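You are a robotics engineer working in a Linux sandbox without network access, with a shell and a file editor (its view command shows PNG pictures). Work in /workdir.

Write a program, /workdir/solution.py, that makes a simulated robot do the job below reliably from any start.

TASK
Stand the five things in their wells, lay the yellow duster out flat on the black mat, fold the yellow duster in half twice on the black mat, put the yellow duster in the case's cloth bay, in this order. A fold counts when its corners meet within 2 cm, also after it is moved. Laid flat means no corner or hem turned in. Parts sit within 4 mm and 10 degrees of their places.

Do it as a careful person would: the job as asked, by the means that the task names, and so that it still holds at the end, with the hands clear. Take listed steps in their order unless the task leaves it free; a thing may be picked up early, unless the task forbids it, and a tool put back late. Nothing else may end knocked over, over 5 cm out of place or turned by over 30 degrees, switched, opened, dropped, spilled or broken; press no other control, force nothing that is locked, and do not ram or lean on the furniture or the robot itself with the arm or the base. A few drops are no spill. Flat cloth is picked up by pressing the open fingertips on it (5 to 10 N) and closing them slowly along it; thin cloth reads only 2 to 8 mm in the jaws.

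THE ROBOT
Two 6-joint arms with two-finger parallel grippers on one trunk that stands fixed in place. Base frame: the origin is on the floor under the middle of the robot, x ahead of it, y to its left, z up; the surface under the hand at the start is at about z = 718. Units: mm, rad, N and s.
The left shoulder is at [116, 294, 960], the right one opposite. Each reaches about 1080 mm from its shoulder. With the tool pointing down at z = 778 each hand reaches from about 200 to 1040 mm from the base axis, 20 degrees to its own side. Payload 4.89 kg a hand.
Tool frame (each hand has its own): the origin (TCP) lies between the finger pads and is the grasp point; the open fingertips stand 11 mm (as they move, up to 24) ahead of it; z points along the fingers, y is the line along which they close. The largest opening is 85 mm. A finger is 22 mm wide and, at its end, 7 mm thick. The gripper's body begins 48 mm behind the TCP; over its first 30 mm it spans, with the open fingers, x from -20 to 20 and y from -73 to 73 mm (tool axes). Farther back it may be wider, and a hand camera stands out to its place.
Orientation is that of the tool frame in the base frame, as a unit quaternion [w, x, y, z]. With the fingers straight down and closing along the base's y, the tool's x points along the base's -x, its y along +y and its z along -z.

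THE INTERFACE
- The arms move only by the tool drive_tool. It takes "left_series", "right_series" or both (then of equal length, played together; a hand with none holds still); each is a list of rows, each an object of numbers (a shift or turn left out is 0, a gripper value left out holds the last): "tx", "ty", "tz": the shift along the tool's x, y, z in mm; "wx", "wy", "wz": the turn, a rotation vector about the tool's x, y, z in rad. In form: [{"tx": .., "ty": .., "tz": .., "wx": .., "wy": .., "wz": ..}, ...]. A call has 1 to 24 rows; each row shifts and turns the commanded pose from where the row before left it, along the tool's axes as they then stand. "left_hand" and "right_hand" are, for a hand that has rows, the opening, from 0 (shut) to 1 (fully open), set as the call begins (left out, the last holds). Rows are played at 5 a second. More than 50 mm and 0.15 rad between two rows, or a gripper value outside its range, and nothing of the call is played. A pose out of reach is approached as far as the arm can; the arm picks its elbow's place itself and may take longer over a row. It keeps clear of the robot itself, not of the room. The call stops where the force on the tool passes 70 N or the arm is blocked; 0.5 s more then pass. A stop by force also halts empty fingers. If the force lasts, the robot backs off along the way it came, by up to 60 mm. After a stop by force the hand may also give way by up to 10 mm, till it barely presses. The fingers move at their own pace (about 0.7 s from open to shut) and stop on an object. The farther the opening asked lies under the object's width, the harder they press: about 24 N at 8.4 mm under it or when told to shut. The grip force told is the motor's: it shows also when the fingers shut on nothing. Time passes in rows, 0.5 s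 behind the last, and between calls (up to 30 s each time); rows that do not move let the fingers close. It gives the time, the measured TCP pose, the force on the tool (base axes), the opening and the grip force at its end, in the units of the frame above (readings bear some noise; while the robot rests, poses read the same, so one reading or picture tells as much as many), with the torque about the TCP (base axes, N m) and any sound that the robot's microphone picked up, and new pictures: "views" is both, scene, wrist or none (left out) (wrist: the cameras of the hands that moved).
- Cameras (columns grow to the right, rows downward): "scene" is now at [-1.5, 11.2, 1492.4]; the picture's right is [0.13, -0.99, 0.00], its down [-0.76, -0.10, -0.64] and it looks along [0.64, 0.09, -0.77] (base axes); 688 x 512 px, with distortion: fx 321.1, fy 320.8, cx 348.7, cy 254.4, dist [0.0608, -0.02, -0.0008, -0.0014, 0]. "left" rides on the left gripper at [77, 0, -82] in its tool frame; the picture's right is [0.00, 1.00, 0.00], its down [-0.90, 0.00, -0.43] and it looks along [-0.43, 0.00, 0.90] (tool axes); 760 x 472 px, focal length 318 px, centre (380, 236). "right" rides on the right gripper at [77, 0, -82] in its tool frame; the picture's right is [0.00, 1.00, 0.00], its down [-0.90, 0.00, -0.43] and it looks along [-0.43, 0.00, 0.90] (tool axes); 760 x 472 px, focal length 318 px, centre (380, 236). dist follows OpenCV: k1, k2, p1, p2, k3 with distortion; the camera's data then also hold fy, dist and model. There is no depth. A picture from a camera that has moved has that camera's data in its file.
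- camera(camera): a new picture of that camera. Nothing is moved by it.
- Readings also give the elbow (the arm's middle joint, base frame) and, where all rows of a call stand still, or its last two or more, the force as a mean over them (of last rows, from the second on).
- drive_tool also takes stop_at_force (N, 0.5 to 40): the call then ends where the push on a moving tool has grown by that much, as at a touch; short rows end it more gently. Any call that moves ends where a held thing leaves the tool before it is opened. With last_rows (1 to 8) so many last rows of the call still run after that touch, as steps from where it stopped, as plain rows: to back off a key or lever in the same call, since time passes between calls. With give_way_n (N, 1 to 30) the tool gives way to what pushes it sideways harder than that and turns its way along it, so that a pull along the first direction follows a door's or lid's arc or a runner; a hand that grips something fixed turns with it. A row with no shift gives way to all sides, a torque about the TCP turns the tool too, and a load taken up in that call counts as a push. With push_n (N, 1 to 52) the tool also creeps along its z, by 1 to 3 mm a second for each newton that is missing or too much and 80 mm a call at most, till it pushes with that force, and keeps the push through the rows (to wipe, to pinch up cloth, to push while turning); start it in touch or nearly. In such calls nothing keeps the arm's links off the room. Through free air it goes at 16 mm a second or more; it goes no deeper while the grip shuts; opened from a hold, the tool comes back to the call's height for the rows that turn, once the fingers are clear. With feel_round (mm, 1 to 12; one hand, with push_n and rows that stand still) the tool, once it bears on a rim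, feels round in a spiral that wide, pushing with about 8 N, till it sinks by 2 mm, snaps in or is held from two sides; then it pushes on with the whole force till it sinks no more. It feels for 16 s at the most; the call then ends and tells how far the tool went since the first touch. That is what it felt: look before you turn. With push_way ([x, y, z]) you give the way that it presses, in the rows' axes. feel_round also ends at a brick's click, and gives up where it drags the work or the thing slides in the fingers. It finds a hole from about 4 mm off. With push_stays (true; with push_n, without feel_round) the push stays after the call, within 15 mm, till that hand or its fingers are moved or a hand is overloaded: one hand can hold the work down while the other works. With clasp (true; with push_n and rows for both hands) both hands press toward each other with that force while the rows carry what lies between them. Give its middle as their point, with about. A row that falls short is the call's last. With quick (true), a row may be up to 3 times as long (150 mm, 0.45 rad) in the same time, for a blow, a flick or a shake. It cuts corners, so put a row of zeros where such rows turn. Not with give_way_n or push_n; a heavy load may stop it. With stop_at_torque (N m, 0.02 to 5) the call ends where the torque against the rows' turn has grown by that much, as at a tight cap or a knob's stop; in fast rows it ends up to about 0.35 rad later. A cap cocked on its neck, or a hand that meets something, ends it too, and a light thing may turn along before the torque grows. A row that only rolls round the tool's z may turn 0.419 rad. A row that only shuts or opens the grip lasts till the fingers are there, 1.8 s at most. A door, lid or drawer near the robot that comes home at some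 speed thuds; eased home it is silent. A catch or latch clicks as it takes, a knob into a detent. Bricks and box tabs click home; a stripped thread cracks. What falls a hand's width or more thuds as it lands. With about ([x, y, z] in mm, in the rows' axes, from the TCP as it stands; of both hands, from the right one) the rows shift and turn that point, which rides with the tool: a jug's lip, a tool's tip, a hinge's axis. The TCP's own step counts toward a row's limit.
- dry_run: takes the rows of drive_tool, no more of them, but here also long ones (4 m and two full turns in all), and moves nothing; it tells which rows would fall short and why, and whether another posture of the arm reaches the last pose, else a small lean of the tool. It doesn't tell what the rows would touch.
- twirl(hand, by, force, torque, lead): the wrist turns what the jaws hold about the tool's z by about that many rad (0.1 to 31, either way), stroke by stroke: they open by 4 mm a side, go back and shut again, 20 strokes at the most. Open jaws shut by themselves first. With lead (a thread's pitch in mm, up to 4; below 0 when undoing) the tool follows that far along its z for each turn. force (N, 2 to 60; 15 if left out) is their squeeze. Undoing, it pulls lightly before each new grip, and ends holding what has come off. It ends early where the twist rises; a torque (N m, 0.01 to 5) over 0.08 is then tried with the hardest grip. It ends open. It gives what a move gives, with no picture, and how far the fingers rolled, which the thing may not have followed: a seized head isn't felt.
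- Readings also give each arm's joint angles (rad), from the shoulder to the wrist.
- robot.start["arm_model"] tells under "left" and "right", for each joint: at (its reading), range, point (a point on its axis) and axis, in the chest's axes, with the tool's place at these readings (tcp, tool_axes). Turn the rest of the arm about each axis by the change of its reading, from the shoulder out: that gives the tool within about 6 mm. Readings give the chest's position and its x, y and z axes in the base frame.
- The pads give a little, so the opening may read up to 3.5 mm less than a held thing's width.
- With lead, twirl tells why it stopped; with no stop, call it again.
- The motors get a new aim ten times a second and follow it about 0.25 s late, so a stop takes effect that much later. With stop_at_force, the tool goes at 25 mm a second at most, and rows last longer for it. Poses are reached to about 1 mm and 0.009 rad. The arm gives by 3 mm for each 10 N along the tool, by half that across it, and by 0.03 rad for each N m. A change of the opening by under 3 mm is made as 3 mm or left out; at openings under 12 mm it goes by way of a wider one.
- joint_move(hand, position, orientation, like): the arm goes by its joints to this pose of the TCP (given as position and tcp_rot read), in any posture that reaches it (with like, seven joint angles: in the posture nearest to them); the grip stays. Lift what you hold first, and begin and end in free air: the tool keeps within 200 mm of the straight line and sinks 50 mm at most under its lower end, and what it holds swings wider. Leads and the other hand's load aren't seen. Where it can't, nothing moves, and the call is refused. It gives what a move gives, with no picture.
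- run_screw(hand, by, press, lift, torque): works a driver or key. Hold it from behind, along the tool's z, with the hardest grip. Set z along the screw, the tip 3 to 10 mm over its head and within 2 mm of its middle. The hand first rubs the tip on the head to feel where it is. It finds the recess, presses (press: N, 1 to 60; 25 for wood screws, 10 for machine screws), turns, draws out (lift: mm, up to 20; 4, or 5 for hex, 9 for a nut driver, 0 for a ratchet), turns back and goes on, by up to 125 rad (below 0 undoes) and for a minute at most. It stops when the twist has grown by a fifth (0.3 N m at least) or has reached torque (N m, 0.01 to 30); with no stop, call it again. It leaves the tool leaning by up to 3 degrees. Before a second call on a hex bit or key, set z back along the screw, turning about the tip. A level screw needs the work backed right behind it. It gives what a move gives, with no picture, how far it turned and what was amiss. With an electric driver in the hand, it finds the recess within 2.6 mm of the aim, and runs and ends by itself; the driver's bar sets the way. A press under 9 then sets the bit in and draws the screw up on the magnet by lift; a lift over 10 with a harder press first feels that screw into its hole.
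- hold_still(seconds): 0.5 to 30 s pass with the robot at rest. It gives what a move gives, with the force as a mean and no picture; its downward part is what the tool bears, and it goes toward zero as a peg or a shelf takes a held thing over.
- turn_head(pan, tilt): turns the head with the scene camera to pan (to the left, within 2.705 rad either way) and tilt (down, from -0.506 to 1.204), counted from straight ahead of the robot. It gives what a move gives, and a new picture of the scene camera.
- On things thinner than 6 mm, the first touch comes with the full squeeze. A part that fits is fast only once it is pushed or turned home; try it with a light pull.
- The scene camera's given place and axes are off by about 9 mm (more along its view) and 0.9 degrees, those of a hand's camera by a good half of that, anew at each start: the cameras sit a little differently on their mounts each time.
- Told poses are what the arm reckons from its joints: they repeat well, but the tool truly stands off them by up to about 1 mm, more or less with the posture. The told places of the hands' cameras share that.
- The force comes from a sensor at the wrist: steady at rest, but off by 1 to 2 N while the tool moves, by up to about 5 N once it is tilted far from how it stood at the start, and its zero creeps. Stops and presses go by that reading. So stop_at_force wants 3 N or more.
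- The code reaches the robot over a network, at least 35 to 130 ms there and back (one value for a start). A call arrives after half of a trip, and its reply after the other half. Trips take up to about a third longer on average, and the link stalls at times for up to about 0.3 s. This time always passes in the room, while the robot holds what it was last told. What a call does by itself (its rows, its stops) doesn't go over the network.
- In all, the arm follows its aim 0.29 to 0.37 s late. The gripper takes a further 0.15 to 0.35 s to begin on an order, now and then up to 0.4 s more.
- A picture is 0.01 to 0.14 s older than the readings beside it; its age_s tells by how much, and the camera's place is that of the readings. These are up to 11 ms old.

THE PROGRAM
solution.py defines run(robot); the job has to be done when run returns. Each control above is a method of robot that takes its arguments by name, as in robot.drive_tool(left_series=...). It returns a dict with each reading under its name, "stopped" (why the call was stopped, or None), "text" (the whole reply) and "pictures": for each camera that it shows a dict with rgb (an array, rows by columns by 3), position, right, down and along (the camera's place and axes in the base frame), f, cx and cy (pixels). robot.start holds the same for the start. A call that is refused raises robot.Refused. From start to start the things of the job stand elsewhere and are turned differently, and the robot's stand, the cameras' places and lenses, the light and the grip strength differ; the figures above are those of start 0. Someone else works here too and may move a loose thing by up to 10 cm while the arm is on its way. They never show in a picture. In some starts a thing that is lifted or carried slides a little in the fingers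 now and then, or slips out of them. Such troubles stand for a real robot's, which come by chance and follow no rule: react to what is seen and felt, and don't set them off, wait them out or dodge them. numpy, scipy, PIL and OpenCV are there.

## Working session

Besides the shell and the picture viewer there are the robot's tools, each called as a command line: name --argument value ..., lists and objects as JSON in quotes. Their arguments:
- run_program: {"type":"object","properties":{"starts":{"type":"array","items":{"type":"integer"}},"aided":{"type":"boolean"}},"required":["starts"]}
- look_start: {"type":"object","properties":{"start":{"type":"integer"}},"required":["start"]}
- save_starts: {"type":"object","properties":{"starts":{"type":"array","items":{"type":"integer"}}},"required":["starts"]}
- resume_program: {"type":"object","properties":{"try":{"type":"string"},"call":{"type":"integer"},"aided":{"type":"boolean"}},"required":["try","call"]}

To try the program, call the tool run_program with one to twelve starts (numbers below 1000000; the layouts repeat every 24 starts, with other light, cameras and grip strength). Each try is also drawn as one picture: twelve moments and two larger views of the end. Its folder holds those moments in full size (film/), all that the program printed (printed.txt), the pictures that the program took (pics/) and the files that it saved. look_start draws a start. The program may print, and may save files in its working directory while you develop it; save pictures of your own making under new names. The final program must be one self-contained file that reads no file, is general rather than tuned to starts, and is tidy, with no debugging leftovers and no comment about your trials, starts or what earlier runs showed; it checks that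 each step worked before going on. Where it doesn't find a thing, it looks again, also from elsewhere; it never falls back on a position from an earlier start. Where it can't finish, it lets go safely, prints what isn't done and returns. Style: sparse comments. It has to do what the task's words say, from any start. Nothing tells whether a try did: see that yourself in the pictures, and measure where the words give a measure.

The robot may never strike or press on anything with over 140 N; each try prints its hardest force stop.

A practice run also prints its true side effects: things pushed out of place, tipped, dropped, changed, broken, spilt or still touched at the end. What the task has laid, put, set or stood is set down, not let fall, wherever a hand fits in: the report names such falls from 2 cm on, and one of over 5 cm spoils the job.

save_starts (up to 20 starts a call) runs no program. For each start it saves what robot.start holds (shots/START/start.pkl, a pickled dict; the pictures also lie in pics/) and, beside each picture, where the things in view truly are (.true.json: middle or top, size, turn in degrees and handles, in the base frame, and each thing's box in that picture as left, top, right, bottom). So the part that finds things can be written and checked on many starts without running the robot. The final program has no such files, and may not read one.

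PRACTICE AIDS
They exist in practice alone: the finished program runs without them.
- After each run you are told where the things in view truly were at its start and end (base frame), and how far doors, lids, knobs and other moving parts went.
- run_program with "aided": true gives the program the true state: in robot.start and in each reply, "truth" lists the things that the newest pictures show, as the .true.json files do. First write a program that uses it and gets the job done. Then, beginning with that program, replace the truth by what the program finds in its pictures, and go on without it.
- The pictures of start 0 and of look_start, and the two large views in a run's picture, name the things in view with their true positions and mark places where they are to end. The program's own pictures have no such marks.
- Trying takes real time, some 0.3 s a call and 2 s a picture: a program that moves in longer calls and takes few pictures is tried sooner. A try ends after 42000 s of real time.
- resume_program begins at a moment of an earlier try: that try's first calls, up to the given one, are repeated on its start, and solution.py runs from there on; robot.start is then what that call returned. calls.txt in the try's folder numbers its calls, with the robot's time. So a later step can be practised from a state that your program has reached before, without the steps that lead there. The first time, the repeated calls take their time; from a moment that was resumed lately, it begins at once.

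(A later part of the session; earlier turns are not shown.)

```bash
cd /workdir && cat src/a_base.py src/b_view.py
```

```text
"""Packs the guitar care case: five things into their wells, then the duster, flattened and folded twice."""
import contextlib
import functools
import itertools

import cv2
import numpy as np
from scipy import ndimage, optimize
from scipy.spatial.transform import Rotation

HANDS = ("left", "right")
UP = np.array([0.0, 0.0, 1.0])
LENS = np.array([77.0, 0.0, -82.0])


class Trouble(Exception):
    """A step that could not be carried out."""


# ---------------------------------------------------------------- geometry

def unit(v):
    v = np.asarray(v, float)
    return v / max(np.linalg.norm(v), 1e-9)


def length(v):
    return np.linalg.norm(v, axis=-1)


def turn(rotvec):
    return Rotation.from_rotvec(rotvec).as_matrix()


def rotvec(matrix):
    return Rotation.from_matrix(matrix).as_rotvec()


def heading(angle):
    return np.array([np.cos(angle), np.sin(angle), 0.0])


def bearing(v):
    return np.arctan2(v[1], v[0])


def wrap(angle, period=2 * np.pi):
    return (angle + period / 2) % period - period / 2


def at_height(p, z):
    return np.array([p[0], p[1], z], float)


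def tool_axes(along, closing):
    z = unit(along)
    y = unit(closing - z * (closing @ z))
    return np.column_stack([np.cross(y, z), y, z])


def compose(a, b):
    """Poses are pairs of a place and axes; this is b, given in the frame of a."""
    return a[0] + a[1] @ b[0], a[1] @ b[1]


def inverse(a):
    return -a[1].T @ a[0], a[1].T


def facing(yaw, lean=0.0):
    """Fingers down and leaning toward yaw, with the camera behind them."""
    return turn(UP * yaw) @ turn([0, np.pi - lean, 0])


# ---------------------------------------------------------------- arms

class Chain:
    """Kinematic model of one arm."""
    JOINTS = [0, 1, 3, 4, 5, 6]

    def __init__(self, model, chest):
        self.zero = np.array(model["at"])[self.JOINTS]
        self.range = np.array(model["range"])[self.JOINTS]
        self.points = np.array(model["point"])[self.JOINTS] + chest
        self.axes = np.array([unit(a) for a in np.array(model["axis"])[self.JOINTS]])
        self.skews = [np.cross(np.eye(3), a) for a in self.axes]
        self.tcp = np.array(model["tcp"]) + chest
        self.tool = Rotation.from_matrix(np.array(model["tool_axes"]).T).as_matrix()
        self.base = self.points[0]
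        lateral, out = self.axes[1], np.cross(self.axes[1], UP)
        wrist = self.points[4] + self.axes[4] * ((self.points[5] - self.points[4]) @ self.axes[4])
        self.upper, self.fore = [length(np.cross(v, lateral)) for v in np.diff(self.points[1:4], axis=0)]
        self.link, self.hand = length(wrist - self.points[4]), length(self.tcp - wrist)
        self.side = (wrist - self.base) @ lateral
        self.signs = np.sign([self.axes[0][2], 1, 1, 1, self.axes[4] @ out, self.axes[5][2]])
        self.zero_posture = self.posture(self.tcp, self.tool)

    def forward(self, q):
        rot, shift, points, axes = np.eye(3), np.zeros(3), [], []
        for point, axis, skew, angle in zip(self.points, self.axes, self.skews, q - self.zero):
            points.append(rot @ point + shift)
            axes.append(rot @ axis)
            rot = rot @ (np.eye(3) + np.sin(angle) * skew + (1 - np.cos(angle)) * skew @ skew)
            shift = points[-1] - rot @ point
        return rot @ self.tcp + shift, rot @ self.tool, np.array(points), np.array(axes)

    def solve(self, p, rot, margin=0.1):
        """Elbow-up joint angles for a pose, or None."""
        angles = self.posture(p, rot)
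        if angles is None:
            return None
        q = self.zero + (angles - self.zero_posture) * self.signs
        q[5] = wrap(q[5])
        return q if np.all((q > self.range[:, 0] + margin) & (q < self.range[:, 1] - margin)) else None

    def posture(self, p, rot):
        wrist = p - rot[:, 2] * self.hand - self.base
        span = length(wrist[:2])
        if span < abs(self.side) + 60:
            return None
        yaw = bearing(wrist) - np.arcsin(self.side / span)
        local = np.array([heading(yaw), heading(yaw + np.pi / 2), UP])
        wrist, (x, _, z) = local @ wrist, (local @ rot).T
        if abs(z[1]) > 0.95:
            return None
        link = unit([-z[2], 0, z[0]])
        out, _, high = wrist - link * self.link
        cosine = (out ** 2 + high ** 2 - self.upper ** 2 - self.fore ** 2) / (2 * self.upper * self.fore)
        if abs(cosine) > 1:
            return None
        elbow = np.arccos(cosine)
        rise = np.arctan2(high, out) + np.arctan2(self.fore * np.sin(elbow), self.upper + self.fore * cosine)
        roll = np.arctan2(-link @ (local @ rot[:, 1]), -link @ x)
        return np.array([yaw, -rise, elbow, np.arctan2(link[2], link[0]) - rise + elbow, np.arcsin(z[1]), roll])


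class Body:
    """The robot, with its latest readings and straight-line moves."""

    def __init__(self, robot):
        self.robot = robot
        self.reading = robot.start
        chest = np.array(robot.start["chest position"])
        self.chain = {h: Chain(robot.start["arm_model"][h], chest) for h in HANDS}

    def pose(self, hand):
        w, x, y, z = self.reading[hand + "_tcp_rot"]
        return np.array(self.reading[hand + "_position"]), Rotation.from_quat([x, y, z, w]).as_matrix()

    def joints(self, hand):
        return np.array(self.reading[hand + "_joint angles"])[Chain.JOINTS]

    def width(self, hand):
        return self.reading[hand + "_width"]

    def force(self, hand):
        return np.array(self.reading[hand + "_force"])

    def drive(self, **arguments):
        self.reading = self.robot.drive_tool(**arguments)
        return self.reading["stopped"]

    def follow(self, paths, step=45.0, swing=0.14, grip=None, **options):
        """Takes each hand through its poses, all in time with each other. Returns why it stopped early, if so."""
        rows = {h: [] for h in paths}
        last = {h: self.pose(h) for h in paths}
        for goals in zip(*paths.values()):
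            legs = {h: (p - last[h][0], rotvec(last[h][1].T @ rot)) for h, (p, rot) in zip(paths, goals)}
            count = int(max(max(length(s) / step, length(w) / swing) for s, w in legs.values())) + 1
            for h, (shift, spin) in legs.items():
                for i in range(count):
                    local = (last[h][1] @ turn(spin * i / count)).T @ shift
                    values = np.concatenate([local, spin]) / count
                    rows[h].append(dict(zip(("tx", "ty", "tz", "wx", "wy", "wz"), values.tolist())))
            last = dict(zip(paths, goals))
        openings = {h + "_hand": float(np.clip(mm / 85, 0, 1)) for h, mm in (grip or {}).items()}
        for first in range(0, len(next(iter(rows.values()))), 24):
            stopped = self.drive(**{h + "_series": r[first:first + 24] for h, r in rows.items()}, **openings, **options)
            if stopped:
                return stopped
            openings = {}
        return None

    def move(self, hand, p, rot=None, grip=None, **options):
        rot = self.pose(hand)[1] if rot is None else rot
        return self.follow({hand: [(p, rot)]}, grip=None if grip is None else {hand: grip}, **options)

    def jaws(self, openings, rows=1, **options):
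        series = {h + "_series": [{"tx": 0.0}] * rows for h in openings}
        return self.drive(**series, **{h + "_hand": float(np.clip(mm / 85, 0, 1)) for h, mm in openings.items()},
                          **options)


# ---------------------------------------------------------------- pictures

class View:
    """One picture. mount is the camera's small shift and turn from its told place; tool is its hand's pose."""

    def __init__(self, picture, mount=np.zeros(6), tool=None, opening=85.0):
        self.rgb = np.asarray(picture["rgb"])
        self.told_place = np.array(picture["position"], float)
        self.told_axes = np.column_stack([picture["right"], picture["down"], picture["along"]])
        self.focal = np.array([picture["f"], picture.get("fy", picture["f"])])
        self.centre = np.array([picture["cx"], picture["cy"]]) - 0.5
        self.dist = picture.get("dist")
        self.tool, self.opening = tool, opening
        self.smooth = cv2.GaussianBlur(self.rgb.astype(np.float32), (0, 0), 0.8)
        self.grey = self.smooth.mean(axis=2)
        self.remount(mount)

    def remount(self, mount):
        self.mount = mount
        self.place = self.told_place + self.told_axes @ mount[:3]
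        self.axes = self.told_axes @ turn(mount[3:])
        self.__dict__.pop("clear", None)

    def clear(self):
        """The part of the picture that the hand doesn't hide."""
        clear = np.pad(np.ones(np.array(self.grey.shape) - 4, bool), 2)
        half, tip = self.opening / 2, tip_reach(self.opening)
        sections = [(12, half - 0.5, half + 8.5, tip + 0.5), (12, half - 0.5, half + 14, tip - 8),
                    (12, half - 0.5, half + 18, tip - 36), (20, half - 1, half + 34, tip - 50), (20, 0, 75, -75)]
        for (first, second), side in itertools.product(zip(sections, sections[1:]), (-1, 1) if self.tool else ()):
            corners = [(x, side * y, z) for w, *ys, z in (first, second) for x in (-w, w) for y in ys]
            clear &= ~self.shadow(self.tool[0] + corners @ self.tool[1].T)
        if self.tool:
            clear[int(self.project(self.tool[0] + self.tool[1] @ [38, 0, -61])[1]):] = False
        return clear

    def shadow(self, points):
        """The part of the picture that a convex body with these corners covers."""
        mask = np.zeros(self.grey.shape, np.uint8)
        cv2.fillConvexPoly(mask, cv2.convexHull(np.int32(np.clip(self.project(points), -3e3, 3e3).round())), 1)
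        return mask > 0

    def project(self, points):
        local = (np.asarray(points) - self.place) @ self.axes
        flat = local[..., :2] / np.maximum(local[..., 2:], 1e-3)
        if self.dist is not None:
            k1, k2, p1, p2, k3 = self.dist
            x, y = np.clip(flat[..., 0], -9, 9), np.clip(flat[..., 1], -9, 9)
            r2 = np.minimum(x * x + y * y, 2.0)
            gain = 1 + r2 * (k1 + r2 * (k2 + r2 * k3))
            flat = np.stack([x * gain + 2 * p1 * x * y + p2 * (r2 + 2 * x * x),
                             y * gain + 2 * p2 * x * y + p1 * (r2 + 2 * y * y)], axis=-1)
        return flat * self.focal + self.centre

    def scale(self, point):
        """Pixels per mm at a point."""
        return self.focal[0] / max((point - self.place) @ self.axes[:, 2], 60)

    def rays(self, pixels):
        flat = (np.asarray(pixels, float) - self.centre) / self.focal
        return np.concatenate([flat, np.ones_like(flat[..., :1])], axis=-1) @ self.axes.T

    def on_level(self, pixels, z):
        rays = self.rays(pixels)
        return self.place + rays * (z - self.place[2]) / np.minimum(rays[..., 2:], -1e-3)

    def sample(self, image, points):
        """Values of an image of this view at points of the room; 0 outside the picture."""
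        pixels = np.clip(self.project(points), -9, 9999).astype(np.float32)
        grid = pixels.reshape(-1, pixels.shape[-2], 2)
        values = cv2.remap(np.asarray(image, np.float32), grid, None, cv2.INTER_LINEAR)
        return values.reshape(pixels.shape[:-1] + image.shape[2:])


class Frame:
    """A level frame on the table."""

    def __init__(self, origin, yaw):
        self.origin, self.yaw = np.asarray(origin, float), yaw
        self.axes = turn(UP * yaw)

    def to_room(self, local):
        return self.origin + np.asarray(local, float) @ self.axes.T

    def to_local(self, points):
        return (np.asarray(points) - self.origin) @ self.axes

    def grid(self, xs, ys, z=0.0):
        x, y = np.meshgrid(xs, ys)
        return self.to_room(np.stack([x, y, np.full(x.shape, z)], axis=-1))


def find_edges(view, points, outward, along, reach, usable, image=None, least=3.0):
    """Looks along each outward direction for a dark-to-light edge. Gives pixels, their normals and which were found."""
    image = view.grey if image is None else image
    pixels = view.project(points)
    ahead = view.project(points + outward) - pixels
    tangents = view.project(points + along) - pixels
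    normals = tangents[:, ::-1] * [1, -1] / np.maximum(length(tangents), 1e-9)[:, None]
    normals *= np.sign(np.sum(normals * ahead, axis=1))[:, None]
    steps = np.arange(-reach - 1, reach + 1.01, 0.25)
    lines = np.clip(pixels[:, None] + steps[:, None] * normals[:, None], -9, 9999).astype(np.float32)
    profile = cv2.remap(image, lines, None, cv2.INTER_CUBIC)
    slope = ndimage.gaussian_filter1d(profile, 2.5, axis=1, order=1, mode="nearest") * 4
    best = slope.argmax(axis=1)
    seen = cv2.remap(usable.astype(np.uint8), lines, None, cv2.INTER_NEAREST).all(axis=1)
    found = seen & (slope.max(axis=1) > least) & (np.abs(steps[best]) < reach)
    return pixels + steps[best][:, None] * normals, normals, found
```

```bash
cd /workdir && cat src/c_space.py src/e_cloth.py
```

```text
# ---------------------------------------------------------------- the bench

# Sizes in the bench frame: origin on the table under the cloth bay's middle, x toward the mat, y toward the back.
MAT, MAT_HALF = np.array([365.6, -31.6, 0.0]), 210.0
BOARD_TOP, BAY_FLOOR, WELL_FLOOR, FOAM_TOP = 12.0, 17.0, 24.0, 42.5
RIM, RIM_HALF = (-68.5, 0.2, 44.5, (374.4, 223.3)), 0.9
TABLE = (-604, 588, -278, 620, -60, 0)
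BOARD = (-280, 140, -239, 121, 0, BOARD_TOP)
CASE = (-258, 121, -115, 115, 0, BAY_FLOOR)
BAY = (-113, 113, -109, 109)
WALLS = [(-258, -113, -115, 115, 0, 44), (113, 121, -115, 115, 0, 44),
         (-113, 113, -115, -109, 0, 44), (-113, 113, 109, 115, 0, 44)]
KEEP_OUT = [(270, 480, 335, 620, 0, 1500), (-1200, -215, -1200, -298, -60, 48), (-1200, -330, -1200, -300, 0, 110)]
WELLS = {"tin": (-215.4, -12.3, 52.8), "tuner": (-184.3, -78.1, 43.1, 25.1), "slide": (-144.6, -12.1, 24.9),
         "oil": (-147.8, 64.9, 29.7), "cleaner": (-217.8, 64.7, 38.8)}


def inside(points, box, grow=0.0):
    x, y = points[..., 0], points[..., 1]
    return (x > box[0] - grow) & (x < box[1] + grow) & (y > box[2] - grow) & (y < box[3] + grow)


def on_mat(points, grow=0.0):
    return np.abs(points - MAT)[..., :2].max(axis=-1) < MAT_HALF + grow


def tip_reach(opening):
    """How far the fingertips stand ahead of the TCP."""
    return np.sqrt(57.15 ** 2 - (opening / 2 - 5) ** 2) - 33


def hand_balls(opening):
    """The hand as balls (x, y, z, radius) in the tool frame."""
    half, tip = opening / 2, tip_reach(opening)
    finger = [(x, half + 3.7, tip - back, 3.7) for x in (-8, 0, 8) for back in (3, 11, 19, 27)]
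    finger += [(x, y, z, r) for x in (-7, 7) for y, z, r in (
        (half + 8, tip - 38, 8), (half + 18, tip - 56, 13), (half * 0.6 + 38, -50 - half / 2, 13), (52, -85, 17),
        (15, -68, 15))]
    finger = np.array(finger)
    return np.vstack([finger, finger * [1, -1, 1, 1], [(0, 0, z, 43) for z in (-110, -150, -195, -242)],
                      [(80, 0, -93, 31), (50, 0, -110, 22)]])


def placed(balls, p, rot):
    return np.column_stack([p + balls[:, :3] @ rot.T, balls[:, 3]])


def arm_balls(chain, q):
    _, _, points, axes = chain.forward(q)
    links = [(points[2], points[3], 9, 42), (points[3] - axes[3] * 20, points[4], 5, 44),
             (points[4] - axes[4] * 10, points[4] + axes[4] * 110, 4, 44)]
    return np.vstack([np.column_stack([np.linspace(a, b, n), np.full(n, r)]) for a, b, n, r in links])


def gap_between(these, those):
    return (length(these[:, None, :3] - those[:, :3]) - these[:, 3:] - those[:, 3]).min()


class Obstacles:
    """Boxes and cylinders, each given as (middle, axes, half sizes, whether round)."""

    def __init__(self, solids):
        self.middles, self.axes, self.halves, self.round = (np.array(part) for part in zip(*solids))

    def gap(self, balls):
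        local = np.abs((balls[None, :, :3] - self.middles[:, None]) @ self.axes)
        local[self.round, :, 0] = length(local[self.round, :, :2])
        local[self.round, :, 1] = -1e3
        beyond = local - self.halves[:, None]
        return (length(np.maximum(beyond, 0)) + np.minimum(beyond.max(axis=2), 0) - balls[:, 3]).min()


def block(frame, box):
    low, high = np.array(box[::2], float), np.array(box[1::2], float)
    return frame.to_room((low + high) / 2), frame.axes, (high - low) / 2, False


def sketch(points, slant, level):
    """Rough colours of the bench, seen along slant at points that lie at the given level."""
    table, foam = (points + slant / slant[2] * (z - level) for z in (0, FOAM_TOP))
    colours = np.empty(points.shape, np.float32)
    colours[:] = 180, 175, 170
    colours[on_mat(table)] = 85, 75, 72
    colours[inside(table, BOARD)] = 170, 125, 95
    colours[inside(foam, CASE) | inside((foam + 2 * table) / 3, CASE)] = 120, 50, 50
    colours[inside(foam, CASE, -6)] = 135, 120, 122
    colours[inside(foam, BAY)] = 90, 82, 80
    for x, y, *size in WELLS.values():
        offset = np.abs(foam[..., :2] - [x, y]) / np.array(size) * 2
        colours[(length(offset) if len(size) == 1 else offset.max(axis=-1)) < 1] = 50
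    return colours


def match_sketch(view, guess, middle, half, level, span, yaws, step):
    """Slides and turns a part of the sketch over a picture. Gives the best likeness and its bench frame."""
    ticks = np.arange(-int(np.hypot(*half) / step), int(np.hypot(*half) / step) + 1) * step
    field = np.arange(-int(span / step) - len(ticks) // 2, int(span / step) + len(ticks) // 2 + 1) * step
    ground = Frame(guess.to_room([*middle, 0]), 0.0)
    points = ground.grid(field, field, level)
    seen = view.sample(view.clear, points) > 0.5
    picture = np.clip(view.sample(view.smooth, points), 50, 180)
    picture[~seen] = picture[seen].mean(axis=0) if seen.any() else 0
    best = (0.0, guess)
    for yaw in guess.yaw + yaws:
        local = Frame([*middle, 0], -yaw).grid(ticks, ticks)
        used = np.all(np.abs(local[..., :2] - middle) < half, axis=-1) & ~on_mat(local, -70)
        pattern = sketch(local, (view.place - guess.origin) @ turn(UP * yaw), level)
        pattern = (pattern - pattern[used].mean(axis=0)) * used[..., None]
        weights = used.astype(np.float32)
        spread = cv2.matchTemplate((picture ** 2).sum(axis=2), weights, cv2.TM_CCORR) - sum(
            cv2.matchTemplate(c, weights, cv2.TM_CCORR) ** 2 for c in cv2.split(picture)) / used.sum()
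        likeness = cv2.matchTemplate(picture, pattern, cv2.TM_CCORR) / np.sqrt(
            np.maximum(spread, 100 * used.sum()) * (pattern ** 2).sum())
        _, score, _, spot = cv2.minMaxLoc(likeness)
        if score > best[0]:
            centre = ground.to_room([*field[np.array(spot) + len(ticks) // 2], 0])
            best = (score, Frame(centre - turn(UP * yaw) @ [*middle, 0], yaw))
    return best


def box_outline(x, y, z, size, count):
    along = np.linspace(-0.38, 0.38, count)[:, None]
    sides = [np.array(side) for side in ((1, 0, 0), (-1, 0, 0), (0, 1, 0), (0, -1, 0))]
    return (np.vstack([[x, y, z] + (s / 2 + along * np.cross(UP, s)) * [*size, 0] for s in sides]),
            np.repeat(sides, count, axis=0))


def well_rims(names):
    rims = []
    ring = np.array([heading(a) for a in np.linspace(0, 2 * np.pi, 32, endpoint=False)])
    for x, y, *size in (WELLS[name] for name in names):
        rims.append(([x, y, FOAM_TOP] + ring * size[0] / 2, ring) if len(size) == 1
                    else box_outline(x, y, FOAM_TOP, size, 8))
    return [np.vstack(part) for part in zip(*rims)]


def finger_edges(view):
    """Points, outward directions and tangents of the outline of the open finger pads."""
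    edges = [((11, y, 7.5), (0, 0, 1), (0, 1, 0)) for y in np.linspace(44.5, 47.8, 6)]
    edges += [((-11, 42.9, z), (0, -1, 0), (0, 0, 1)) for z in np.linspace(-20, 5, 12)]
    edges += [((11, 49.1, z), (0, 1, 0), (0, 0, 1)) for z in np.linspace(2, 6, 4)]
    points, outward, along = np.vstack([edges, np.multiply(edges, [1, -1, 1])]).transpose(1, 0, 2) @ view.tool[1].T
    return points + view.tool[0], outward, along


def spot_fingers(view, steady):
    """Points on the pads' outline, and the pixels at which they stand out most from the background."""
    points, outward, _ = finger_edges(view)
    ticks = np.arange(-16, 16.1, 1.25)
    shifts = np.array(list(itertools.product(ticks, ticks, ticks * 1.4))) @ view.axes.T
    outer, inner = (view.sample(steady, points + outward * side + shifts[:, None]) for side in (1.2, -1.2))
    return points, view.project(points + shifts[np.minimum(outer - inner, 40).sum(axis=1).argmax()])


def calibrate(sightings, bench, fixed=False):
    """Fits a camera's mount, and the bench frame unless it is fixed, to the edges of wells, mat and fingers.

    sightings pairs each view with where the bench roughly seems to be in it, and the middle of what it shows.
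    """
    scale = np.array([1, 1, 1, 1e-3, 1e-3, 1e-3])
    marks, outward = (np.vstack(part) for part in zip(well_rims(WELLS), box_outline(*MAT, [2 * MAT_HALF] * 2, 14)))
    views = [view for view, _, _ in sightings]
    steady = np.mean([np.minimum(view.grey, 140) for view in views], axis=0)

    def applied(x):
        for view in views:
            view.remount(x[:6] * scale)
        return bench if fixed else Frame(bench.origin + x[6:9], bench.yaw + x[9] * 1e-3)

    def rough_errors(x):
        frame = applied(x)
        errors = [view.project(frame.to_room(points)) - pixels for view, points, pixels in rough]
        return np.append(np.vstack(errors + [views[0].project(pad_points) - pad_pixels]), x * ([0.2] * 6 + [0.01] * 4))

    def edge_errors(x):
        points = applied(x).to_room(marks)
        return np.concatenate([np.sum((view.project(points if own is None else own) - pixels) * normals, axis=1)[found]
                               for view, own, pixels, normals, found in edges] + [x / 20])

    x = np.zeros(10)
    applied(x)
    rough = [(view, points, view.project(seeming.to_room(points))) for view, seeming, middle in sightings
             for points in [box_outline(*middle, (200, 200), 2)[0]]]
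    pad_points, pad_pixels = spot_fingers(views[0], steady)
    x = optimize.least_squares(rough_errors, x, loss="soft_l1", f_scale=2).x
    for reach in (7, 4, 2):
        frame = applied(x)
        sides = outward @ frame.axes.T
        edges = [(view, None, *find_edges(view, frame.to_room(marks), sides, np.cross(UP, sides), reach, view.clear))
                 for view in views]
        edges += [(view, pads[0], *find_edges(view, *pads, reach, steady >= 0, steady, 8))
                  for view in views for pads in [finger_edges(view)]]
        fit = optimize.least_squares(edge_errors, x, loss="soft_l1" if reach > 4 else "cauchy", f_scale=reach / 4)
        x = fit.x
    if np.sum(np.abs(fit.fun) < 1) < 30 * len(views):
        raise Trouble("the pictures of the bench don't agree")
    return x[:6] * scale, applied(x)


def fit_case(case, sights, wells, reaches, with_rim=True):
    """Shifts and turns the case's frame onto the edges of empty wells and of its red rim.

    sights pairs each view with its usable part. Also gives the share of the edges that fit.
    """
    def varied(x):
        return Frame(pivot + [x[0], x[1], 0] + turn(UP * x[2] / 300) @ (case.origin - pivot), case.yaw + x[2] / 300)

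    def errors(x):
        return np.concatenate([np.sum((view.project(varied(x).to_room(local)) - pixels) * normals, axis=1)[found]
                               for view, local, pixels, normals, found in edges] + [x * [0.3, 0.3, stiffness]])

    def marks(view):
        if wells:
            yield *well_rims(wells), view.grey
        if with_rim:
            points, outward = box_outline(*RIM, 30)
            outward = outward * np.sign(np.sum((points - case.to_local(view.place)) * outward, axis=1))[:, None]
            logs = np.log(view.smooth + 12)
            yield points + outward * RIM_HALF, outward, 100 * (logs[..., 1] - logs[..., 0])

    pivot, stiffness = (case.origin, 0.3) if with_rim else (case.to_room(well_rims(wells)[0].mean(axis=0)), 10)
    x = np.zeros(3)
    for reach in reaches:
        frame = varied(x)
        edges = [(view, local, *find_edges(view, frame.to_room(local), sides, np.cross(UP, sides),
                                           max(2, reach * view.scale(pivot)), usable, image))
                 for view, usable in sights for local, outward, image in marks(view)
                 for sides in [outward @ frame.axes.T]]
        fit = optimize.least_squares(errors, x, loss="soft_l1" if reach > 3 else "cauchy", f_scale=max(0.7, reach / 4))
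        x = fit.x
    return varied(x), np.sum(np.abs(fit.fun) < 1.5) / (len(fit.fun) + 10)


def settle_on_mat(view, bench):
    """Corrects the small error of one picture's pose by the mat's border."""
    marks, outward = box_outline(*MAT, [2 * MAT_HALF] * 2, 30)
    marks, outward = bench.to_room(marks), outward @ bench.axes.T

    def errors(x):
        view.remount(mount + x * [1, 1, 1, 3e-3, 3e-3, 3e-3])
        return np.append(np.sum((view.project(marks) - pixels) * normals, axis=1)[found], x * 0.5)

    x, clear, mount = np.zeros(6), view.clear, view.mount
    for reach in (5, 2):
        pixels, normals, found = find_edges(view, marks, outward, np.cross(UP, outward), reach, clear, least=10)
        x = optimize.least_squares(errors, x, loss="soft_l1", f_scale=0.5).x
        errors(x)


# ---------------------------------------------------------------- the duster's outline

SIDE = 315.0
# A pinch leaves a crease, which would curl a corner if it were any nearer to it.
MARGIN = 30


def fit_line(points):
    """Middle, direction from first to last, and largest miss of a line through points."""
    middle = points.mean(axis=0)
    along = np.linalg.svd(points - middle, full_matrices=False)[2][0]
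    along = along * np.sign(along @ (points[-1] - points[0]))
    return middle, along, length(np.cross(points - middle, along)).max()


def crossing(a, u, b, v):
    return a + u * np.cross(b - a, v)[2] / max(np.cross(u, v)[2], 0.05)


def cloth_depth(view, points, white, least):
    """How far points of a millimetre grid lie inside the duster's shape in a picture; NaN where it shows nothing."""
    colours = view.sample(view.smooth, points) * (white.mean() / white)
    blobs, _ = ndimage.label(ndimage.binary_opening(yellowness(colours) > least, np.ones((3, 3))))
    core = (np.bincount(blobs.ravel()) > 6000)[blobs] & (blobs > 0)
    strength = colours[..., :2].min(axis=-1) - colours[..., 2]
    mask = core & (strength > ndimage.maximum_filter(strength, 9) / 2)
    mask = ndimage.binary_fill_holes(mask | ndimage.binary_erosion(core, iterations=3))
    depth = np.where(mask, ndimage.distance_transform_edt(mask) - 0.5, 0.5 - ndimage.distance_transform_edt(~mask))
    return np.where(ndimage.binary_erosion(view.sample(view.clear, points) > 0.5, iterations=7), depth, np.nan)


class Spread:
    """The duster as it lies: its outline in the bench frame, anticlockwise with a point each millimetre.

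    Pictures from several sides agree on the outline only where it lies on the mat; raised tells how far they differ.
    """

    def __init__(self, views, bench, white, level=1.0):
        low = np.array([-200, TABLE[2] + 6])
        points = bench.grid(np.arange(low[0], TABLE[1] - 6), np.arange(low[1], 330), level)
        least = np.where(inside(bench.to_local(points), BOARD, 10), 0.4, 0.15)
        for view in views:
            settle_on_mat(view, bench)
        depths = np.array([cloth_depth(view, points, white, least) for view in views])
        shades = [ndimage.gaussian_gradient_magnitude(np.log(view.sample(view.smooth[..., 1], points) + 10), 2.0)
                  for view in views]
        self.low, self.relief = low, 100 * np.sum(shades, axis=0, where=depths > 6) / np.sum(depths > 6, axis=0).clip(1)
        mask = np.fmin.reduce(depths, initial=np.nan) > 0
        if mask.sum() < 6000:
            raise Trouble("the duster is not to be seen")
        contour = max(cv2.findContours(np.uint8(mask), cv2.RETR_EXTERNAL, cv2.CHAIN_APPROX_NONE)[0], key=len)
        ring = ndimage.gaussian_filter1d(contour[::-1, 0].astype(float), 1.0, axis=0, mode="wrap")
        way = np.cumsum(length(ring - np.roll(ring, 1, axis=0)))
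        ring = np.column_stack([np.interp(np.arange(way[-1]), way, c, period=way[-1]) for c in ring.T])
        on_ring = depths[:, ring[:, 1].round().astype(int), ring[:, 0].round().astype(int)]
        seen = (np.isfinite(on_ring).sum(axis=0) > 1) & inside(ring + low, TABLE, -9)
        self.raised = ndimage.uniform_filter1d(np.where(seen, np.fmax.reduce(on_ring), 10), 7, mode="wrap")
        self.ring = np.pad(ring + low, ((0, 0), (0, 1)))
        self.area = mask.sum()
        self.middle = np.append(np.argwhere(mask).mean(axis=0)[::-1] + low, 0)

    def stretch(self, first, count, way=1):
        return self.ring[(first + way * np.arange(count)) % len(self.ring)]

    def corners(self):
        """Outline points that stand out, each with how much it looks like one of the cloth's own corners."""
        ahead, behind = (np.roll(self.ring, k, axis=0) - self.ring for k in (-12, 12))
        bend = np.arctan2(np.cross(-behind, ahead)[:, 2], np.sum(-behind * ahead, axis=1))
        found = {}
        for i in np.flatnonzero((bend > 0.6) & (bend == ndimage.maximum_filter1d(bend, 25, mode="wrap"))):
            (a, u, miss_a), (b, v, miss_b) = (fit_line(self.stretch(i + 5 * way, 22, way)) for way in (1, -1))
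            tip = crossing(a, u, b, v)
            found[i] = (ramp(abs(u @ v), 0.5, 0.22) * ramp(length(self.ring - tip).min(), 5, 2.5)
                        * ramp(max(miss_a, miss_b), 2.0, 0.9) * ramp(np.roll(self.raised, 20 - i)[:41].mean(), 6, 3))
        return found

    def holds(self):
        """Places to pinch a hem: outline index, direction there, and whether a corner is just behind or ahead."""
        size, corners = len(self.ring), [i for i, likeness in self.corners().items() if likeness > 0.5]
        for i in range(0, size, 3):
            _, along, miss = fit_line(self.stretch(i - 12, 25))
            offsets = wrap(np.array(corners) - i, size)
            if miss < 1.5 and np.roll(self.raised, 10 - i)[:21].mean() < 3.5 and np.all(np.abs(offsets) >= MARGIN):
                yield i, along, [np.any(np.abs(offsets - side * MARGIN) < 4) for side in (-1, 1)]

    def pairs(self):
        """Pairs of holds on one hem, with how much of the cloth they would spread."""
        for first, last in itertools.permutations(list(self.holds()), 2):
            count = (last[0] - first[0]) % len(self.ring)
            if 96 <= count <= SIDE - 2 * MARGIN + 6:
                points = self.stretch(first[0], count)
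                chord = unit(points[-1] - points[0])
                raised = np.mean(np.roll(self.raised, -first[0])[:count] > 4)
                if min(chord @ first[1], chord @ last[1]) > 0.9 and fit_line(points)[2] < 0.05 * count:
                    yield count * (1 - raised / 2) + 50 * first[2][0] + 50 * last[2][1], first, last

    def square(self):
        """Corners of the four straight sides that fit the outline best, and how far the outline strays from them."""
        box = np.pad(cv2.boxPoints(cv2.minAreaRect(np.float32(self.ring[:, :2]))), ((0, 0), (0, 1))).astype(float)
        ends = np.sort([length(self.ring - corner).argmin() for corner in box])
        counts = (np.roll(ends, -1) - ends) % len(self.ring)
        if counts.min() < 60:
            return box, np.inf
        lines = [fit_line(self.stretch(i + 8, count - 16)) for i, count in zip(ends, counts)]
        corners = np.array([crossing(*lines[k][:2], lines[k - 1][0], -lines[k - 1][1]) for k in range(4)])
        return corners, max([miss for _, _, miss in lines] + [length(self.ring - corner).min() for corner in corners])

    def is_flat(self):
        corners, stray = self.square()
        return stray < 7 and length(corners - np.roll(corners, 1, axis=0)).min() > SIDE - 11 and on_mat(corners).all()
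```

```bash
cd /workdir && cat src/f_job.py src/h_fold.py src/x_trace.py src/x_c2.py src/x_pack.py dev/b.sh
```

```text
# ---------------------------------------------------------------- moving and looking

OVERVIEWS = [((-70, -160, 30), 400, np.pi / 2), ((-20, -180, 30), 340, np.pi / 2 + 0.65, 0.15),
             ((-160, -170, 30), 340, np.pi / 2 - 0.7, 0.15)]


class Worker(Body):
    """The robot at the bench: finds it, looks about and moves clear of what stands there."""

    def __init__(self, robot):
        super().__init__(robot)
        self.mount = {hand: np.zeros(6) for hand in HANDS}
        self.bench = self.case = self.white = self.hand = self.idle = None
        self.things = {}

    def look(self, camera):
        picture = self.robot.camera(camera=camera)["pictures"][camera]
        if camera == "scene":
            return View(picture)
        return View(picture, self.mount[camera], self.pose(camera), self.width(camera))

    def obstacles(self, without=()):
        solids = [block(self.bench, box) for box in [TABLE, BOARD] + KEEP_OUT]
        solids += [block(self.case or self.bench, box) for box in [CASE] + WALLS]
        return Obstacles(solids + [thing.solid() for name, thing in self.things.items() if name not in without])

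    def clearance(self, points, grow=0.0):
        """How high points are over the table, the board or the case."""
        on_bench, on_case = self.bench.to_local(points), self.case.to_local(points)
        level = np.where(inside(on_bench, TABLE), 0.0, -200.0)
        level[inside(on_bench, BOARD, grow)] = BOARD_TOP
        for box in [CASE] + WALLS:
            level[inside(on_case, box, grow)] = box[5]
        return on_bench[..., 2] - level

    def balls(self, hand, p, rot, q, local):
        return np.vstack([placed(local, p, rot), arm_balls(self.chain[hand], q)])

    def ways(self, hand, start, goal, highest):
        """Ways between two poses on which no joint passes its end, the low and straight ones first."""
        chain = self.chain[hand]
        for rise, straight in itertools.product((None, 0, 40, 90, 160, 240), (True, False)):
            level = max(start[0][2], goal[0][2]) + (rise or 0)
            ends = [start, goal] if rise is None else [(at_height(p, level), rot) for p, rot in (start, goal)]
            first, last = (chain.solve(*end, margin=-0.05) for end in ends)
            if first is None or last is None or (rise or 0) > highest:
                continue
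            count = int(max(np.abs(last - first).max() / 0.12, length(ends[1][0] - ends[0][0]) / 40)) + 2
            between = [chain.forward(q)[:2] for q in np.linspace(first, last, count)]
            if straight:
                between = [(p, rot) for p, (_, rot) in zip(np.linspace(ends[0][0], ends[1][0], count), between)]
            yield [ends[0]] + between[1:-1] + [ends[1], goal]

    def travel(self, hand, p, rot, grip=None, load=None, highest=240, **options):
        """Goes to a pose through free air. load gives balls for what the hand carries."""
        chain, other = self.chain[hand], HANDS[hand == "left"]
        local = np.vstack([hand_balls(self.width(hand)), hand_balls(self.width(hand) if grip is None else grip)]
                          + ([] if load is None else [load]))
        obstacles = self.obstacles()
        idle = self.balls(other, *self.pose(other), self.joints(other), hand_balls(self.width(other)))

        def gap(pose):
            q = chain.solve(*pose, margin=-0.05)
            if q is None:
                return -np.inf
            balls = self.balls(hand, *pose, q, local)
            return min(obstacles.gap(balls), gap_between(balls, idle))

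        wanted = min(20, gap(self.pose(hand)) - 2, gap((p, rot)) - 2)
        for way in self.ways(hand, self.pose(hand), (p, rot), highest):
            if wanted > -np.inf and all(gap(pose) > wanted for pose in way):
                way = [b for a, b in zip([self.pose(hand)] + way, way)
                       if length(a[0] - b[0]) > 0.05 or not np.allclose(a[1], b[1], atol=1e-3)] or way[-1:]
                return self.follow({hand: way}, grip=None if grip is None else {hand: grip}, **options)
        raise Trouble(f"there is no free way for the {hand} hand")

    def vantage(self, hand, target, distance, yaw, lean=0.0):
        """A pose within reach, as near as may be to the one asked, from which the hand's camera sees the target."""
        chain, obstacles = self.chain[hand], self.obstacles()
        outward = unit(at_height(target - chain.base, 0))
        for farther, tip in itertools.product((0, 50, 110), np.arange(0, 0.9, 0.08)):
            rot = turn(np.cross(outward, UP) * tip) @ facing(yaw, lean)
            p = target - rot @ (LENS + unit([-0.36, 0, 0.93]) * (distance + farther))
            q = chain.solve(p, rot, margin=0.25)
            if q is not None and obstacles.gap(self.balls(hand, p, rot, q, hand_balls(85))) > 25:
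                return p, rot
        return None

    def look_from(self, hand, target, distance, yaw, lean=0.0):
        """Pictures of a place on the bench: one, or none where the hand can't get there."""
        pose = self.vantage(hand, self.bench.to_room(target), distance, self.bench.yaw + yaw, lean)
        if pose is None:
            return []
        self.travel(hand, *pose, grip=85)
        self.jaws({hand: 85})
        return [self.look(hand)]

    def park(self, hand):
        side = np.sign(self.chain[hand].base[1])
        self.travel(hand, np.array([480, side * 560, 1080.0]), facing(0.0))

    def find_bench(self):
        view = View(self.robot.start["pictures"]["scene"])
        guess = Frame([750, 0, 721], 0.0)
        for pan in (0.0, -0.5, 0.5, None):
            score, self.bench = match_sketch(view, guess, (130, -20), (465, 245), 0, 600,
                                             np.radians(np.arange(0, 360, 4)), 12)
            if score > 0.52:
                self.bench = match_sketch(view, self.bench, (130, -20), (465, 245), 0, 20,
                                          np.radians(np.arange(-4, 4.1)), 4)[1]
                return
            if pan is not None:
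                self.reading = self.robot.turn_head(pan=pan, tilt=0.87)
                view = self.look("scene")
        raise Trouble("the case and the mat are not to be seen")

    def survey(self):
        """Finds the bench exactly, and with it how the working hand's camera sits. Returns the pictures taken."""
        self.find_bench()
        wells = self.bench.to_room([-180, 0, 0])
        self.hand, self.idle = sorted(HANDS, key=lambda h: length(wells - self.chain[h].base))
        self.park(self.idle)
        sightings = []
        for place in [OVERVIEWS[0], (MAT, 430, np.pi / 2), OVERVIEWS[1], ((-185, -5, 43), 200, 2.4), OVERVIEWS[2]]:
            middle, half = (MAT, (235, 235)) if place[0] is MAT else ((-110, 0, FOAM_TOP), (175, 140))
            for view in self.look_from(self.hand, *place):
                score, seeming = match_sketch(view, self.bench, middle[:2], half, middle[2], 40 if sightings else 80,
                                              np.radians(np.arange(-4, 4.1)), 2.5)
                if score > 0.4:
                    self.bench = self.bench if sightings else seeming
                    sightings.append((view, seeming, middle))
        if len(sightings) < 3:
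            raise Trouble("the case is not to be seen from close by")
        self.mount[self.hand], self.bench = calibrate(sightings, self.bench)
        self.case = self.bench
        views = [view for view, _, _ in sightings]
        table = self.bench.grid(np.arange(-250, 100, 10), np.arange(190, 260, 10))
        self.white = np.median(np.vstack([v.sample(v.smooth, table)[v.sample(v.clear, table) > 0.5] for v in views]), 0)
        return views


# ---------------------------------------------------------------- handling the duster

PINCH_LEVEL = 26.0
# Distance from the mat's middle and height of the hands as they draw the hanging duster down onto the mat.
SWEEP = [(290, 370), (270, 280), (190, 160), (70, 80), (-135, 38)]


class Folder(Packer):

    def station(self, point, height, yaw):
        return self.bench.to_room(at_height(point, height)), facing(self.bench.yaw + yaw)

    def see_cloth(self, target=MAT, distance=470):
        self.park(self.idle)
        views = [view for yaw in (2.0, 0, -2.0)
                 for view in self.look_from(self.hand, target, distance, np.pi / 2 + yaw, 0.05)]
        return Spread(views, self.bench, self.white)

    def pinch(self, poses, opening, push):
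        """Presses the open fingertips on the cloth and closes them along it. Returns whether all hands hold it."""
        for hand, (p, rot) in poses.items():
            self.travel(hand, p + UP * 70, rot, grip=opening)
        self.follow({hand: [(p + UP * 12, rot), (p + UP * 5, rot), (p, rot)] for hand, (p, rot) in poses.items()},
                    step=20)
        self.jaws(dict.fromkeys(poses, opening), rows=3, push_n=push)
        self.jaws(dict.fromkeys(poses, 0), rows=5, push_n=push)
        return all(self.width(hand) > 0.6 for hand in poses)

    def let_go(self, hands, opening=44):
        self.jaws(dict.fromkeys(hands, opening), rows=4)
        self.follow({hand: [(self.pose(hand)[0] + UP * 70, self.pose(hand)[1])] for hand in hands}, step=25)

    def paths(self, stations, sides):
        """Poses of hands that face each other along a line, for rows of its middle (x, y), height, bearing and span.

        sides tells at which end of the line each hand is.
        """
        rows = [stations[0]]
        for first, last in zip(stations, stations[1:]):
            count = int(length(np.subtract(last, first)[:3]) / 30 + abs(last[3] - first[3]) / 0.2) + 1
            rows += list(np.linspace(first, last, count + 1)[1:])
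        return {hand: [self.station([x, y, 0] + heading(angle) * span / 2 * side, height, angle + np.pi * (side > 0))
                       for x, y, height, angle, span in rows] for hand, side in sides.items()}

    def possible(self, paths):
        """Whether hands can go along paths together, clear of each other and of the things."""
        obstacles, last = self.obstacles(), None
        for poses in zip(*paths.values()):
            joints = [self.chain[hand].solve(*pose, margin=0.05) for hand, pose in zip(paths, poses)]
            if any(q is None for q in joints) or last and np.abs(np.subtract(joints, last)).max() > 1:
                return False
            if any(length((p - self.chain[hand].base)[:2]) < 260 or p[0] < 210 for hand, (p, _) in zip(paths, poses)):
                return False
            arms = [self.balls(hand, *pose, q, hand_balls(50)) for hand, pose, q in zip(paths, poses, joints)]
            if obstacles.gap(np.vstack(arms)) < 0 or len(arms) > 1 and gap_between(*arms) < 3:
                return False
            last = joints
        return True

    def carry(self, paths, opening, push):
        """Pinches the cloth where the paths begin and lets go where they end. Returns whether the grip held."""
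        for hand in set(HANDS) - set(paths):
            self.park(hand)
        held = self.pinch({hand: path[0] for hand, path in paths.items()}, opening, push)
        if held:
            held = not self.follow({hand: path[1:] for hand, path in paths.items()})
        self.let_go(list(paths))
        return held

    def sweeps(self, spread, first, last):
        """Paths that lift the duster by two holds on a hem, or by one, and draw it out over the mat."""
        a, b = (spread.ring[i] + np.cross(UP, along) * 15 for i, along, _ in (first, last))
        span = length(b - a)
        angle = bearing(b - a if span else first[1])
        aside = (SIDE / 2 - MARGIN - span / 2) * (int(last[2][1]) - int(first[2][0])) if span else 0
        top = np.hypot(SIDE - 15, SIDE - MARGIN - span) + 60
        teams = [dict(zip(HANDS, sides)) for sides in ((-1, 1), (1, -1))] if span else [
            {hand: side} for hand in HANDS for side in (-1, 1)]
        ends = [angle + wrap(k * np.pi / 2 - angle) for k in (-1, 0, 2)]
        for end, sides in itertools.product(sorted(ends, key=lambda end: abs(end - angle)), teams):
            sweep = [(MAT + heading(end) * aside + heading(end + np.pi / 2) * out)[:2] for out, _ in SWEEP]
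            stations = [(*(a + b)[:2] / 2, PINCH_LEVEL, angle, span), (*(a + b)[:2] / 2, 70, angle, span),
                        (*(spread.middle + MAT)[:2] / 2, top - 20, angle, span), (*sweep[0], top, end, span)]
            yield self.paths(stations + [(*p, height, end, span) for p, (_, height) in zip(sweep, SWEEP)][1:], sides)

    def flatten(self):
        """Lifts and draws out the duster by the longest hem that shows, until it lies flat."""
        chance = np.random.default_rng(0)
        for _ in range(12):
            spread = self.see_cloth()
            if spread.is_flat():
                return spread
            choices = list(spread.pairs()) + [(40 + 30 * any(hold[2]), hold, hold) for hold in spread.holds()]
            choices += [(length(spread.ring[i] - spread.middle) / 8, *[(i, fit_line(spread.stretch(i - 12, 25))[1],
                                                                        [False, False])] * 2)
                        for i in range(0, len(spread.ring), 20)]
            choices.sort(key=lambda choice: -choice[0] - chance.random() * 3)
            plans = (paths for _, first, last in choices for paths in self.sweeps(spread, first, last))
            paths = next(filter(self.possible, plans), None)
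            if paths is None:
                raise Trouble("the duster is out of reach")
            self.carry(paths, 50, 6)
        raise Trouble("the duster won't lie flat")


import pickle,time,traceback
NAMES={'cleaner':'gloss cleaner bottle','oil':'string oil bottle','tuner':'pocket tuner','tin':'fret paste tin','slide':'brass slide'}
def r1(v): return np.round(np.asarray(v,float),1).tolist()
def r0(v): return np.round(np.asarray(v,float)).astype(int).tolist()
class Rec:
    def __init__(s,r): s.r=r;s.log=[];s.T={};s.n=0;s.f=open('trace.txt','w');s.t0=time.time()
    def __getattr__(s,k): return getattr(s.r,k)
    def say(s,*a): print(s.n,'t%.0f/%.0f'%(s.w.reading['time_s'],time.time()-s.t0),*a,file=s.f,flush=True)
    def camera(s,**k):
        r=s.r.camera(**k);s.n+=1;s.log.append({**s.w.reading,**r,'n':s.n})
        for t in r.get('truth',[]): s.T[t['name']]=t
        return r
    def drive_tool(s,**k):
        r=s.r.drive_tool(**k);s.n+=1
        if r['stopped'] or 'feel_round' in k: s.say('   STOP',('feel ' if 'feel_round' in k else '')+(r['stopped'] or 'none')[11:70],r1(np.subtract(r['left_position'],s.w.reading['left_position'])),r['left_force'],r['right_force'])
        return r
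    def save(s):
        w=s.w;pickle.dump(dict(log=s.log,mount=w.mount,bench=(w.bench.origin,w.bench.yaw),white=w.white,hand=w.hand,start={k:v for k,v in s.r.start.items()}),open('log2.pkl','wb'))
def trace(w,name,after):
    f=getattr(w,name)
    def g(*a,**k):
        try: r=f(*a,**k)
        except Trouble as e: w.robot.say('TROUBLE in',name,e);raise
        after(r,*a);return r
    setattr(w,name,g)
def trace_pack(w):
    R=w.robot
    def err(t): return r1((t.middle-R.T[NAMES[t.name]]['centre'])@w.bench.axes) if NAMES[t.name] in R.T else ''
    trace(w,'well_in',lambda r,*a:R.say('well',r1(w.bench.to_local(r.middle)[:2]-WELLS[r.name][:2]),r1(np.degrees(w.case.yaw-w.bench.yaw))))
    trace(w,'find',lambda r,v,n:[R.say('found',n,round(r,2),r0(w.bench.to_local(t.middle)),'tilt',r0(np.degrees(np.arccos(t.axes[2,2]))),'err',err(t),w.seated(n)) for t in [w.things[n]]] if n in w.things else R.say('not found',n,round(r,2)))
    trace(w,'pick',lambda r,n,pose,o,wd:R.say('picked',n,'lean',r0(np.degrees(np.arccos(-pose[1][2,2]))),'open',o,w.width(w.hand),'held',r1(r.middle),r1(np.degrees(r.axes[:2,2]))))
    trace(w,'in_hand',lambda r,*a:R.say('in_hand',r1(r[0].middle),r1(np.degrees(r[0].axes[:2,2])),'err',err(r[0].moved(*r[1].tool)),R.T.get(NAMES[r[0].name],{}).get('tilt')))
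    trace(w,'lower',lambda r,pose,*a:R.say('lowered',r,r1((w.pose(w.hand)[0]-pose[0])@w.bench.axes),w.force(w.hand)))
def trace_cloth(w):
    R=w.robot;R.k=0
    def seen(S,*a):
        d=R.T.get('yellow duster');R.k+=1
        for r in R.log: r.setdefault('k',R.k)
        R.say('cloth',R.k,'area %.3f stray %.1f'%(S.area/SIDE**2,S.square()[1]),r0(length(S.square()[0]-np.roll(S.square()[0],1,0))),d and (r0(w.bench.to_local(d['own_corners'])-MAT),d['lies_open'],r0(d['top_z']-w.bench.origin[2])))
    for r in R.log: r['k']=0
    trace(w,'see_cloth',seen)
    trace(w,'pinch',lambda r,P,*a:R.say('pinch',r,[(h[0],r0(w.bench.to_local(w.pose(h)[0])-MAT),w.width(h)) for h in P]))
    trace(w,'carry',lambda r,P,*a:R.say('carry',r,[(h[0],r0(w.bench.to_local(w.pose(h)[0])-MAT),r0(length((w.pose(h)[0]-P[h][-1][0])[:2]))) for h in P]))
def run(robot):
    R=robot=Rec(robot);w=robot.w=Folder(robot)
    try:
        w.survey();trace_cloth(w)
        w.flatten()
    except Exception: print(traceback.format_exc()[-200:])
    robot.say('end');robot.save()
def run(robot):
    robot=Rec(robot);w=robot.w=Packer(robot);trace_pack(w)
    try: w.pack(w.survey())
    except Exception: print(traceback.format_exc()[-600:])
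    robot.say('end');robot.save()
#!/bin/bash
cd /workdir; cat src/[a-w]_*.py > solution.py; [ $# -gt 0 ] && cat src/x_trace.py >> solution.py; for x in "$@"; do cat src/x_$x.py >> solution.py; done; python -m py_compile solution.py
```

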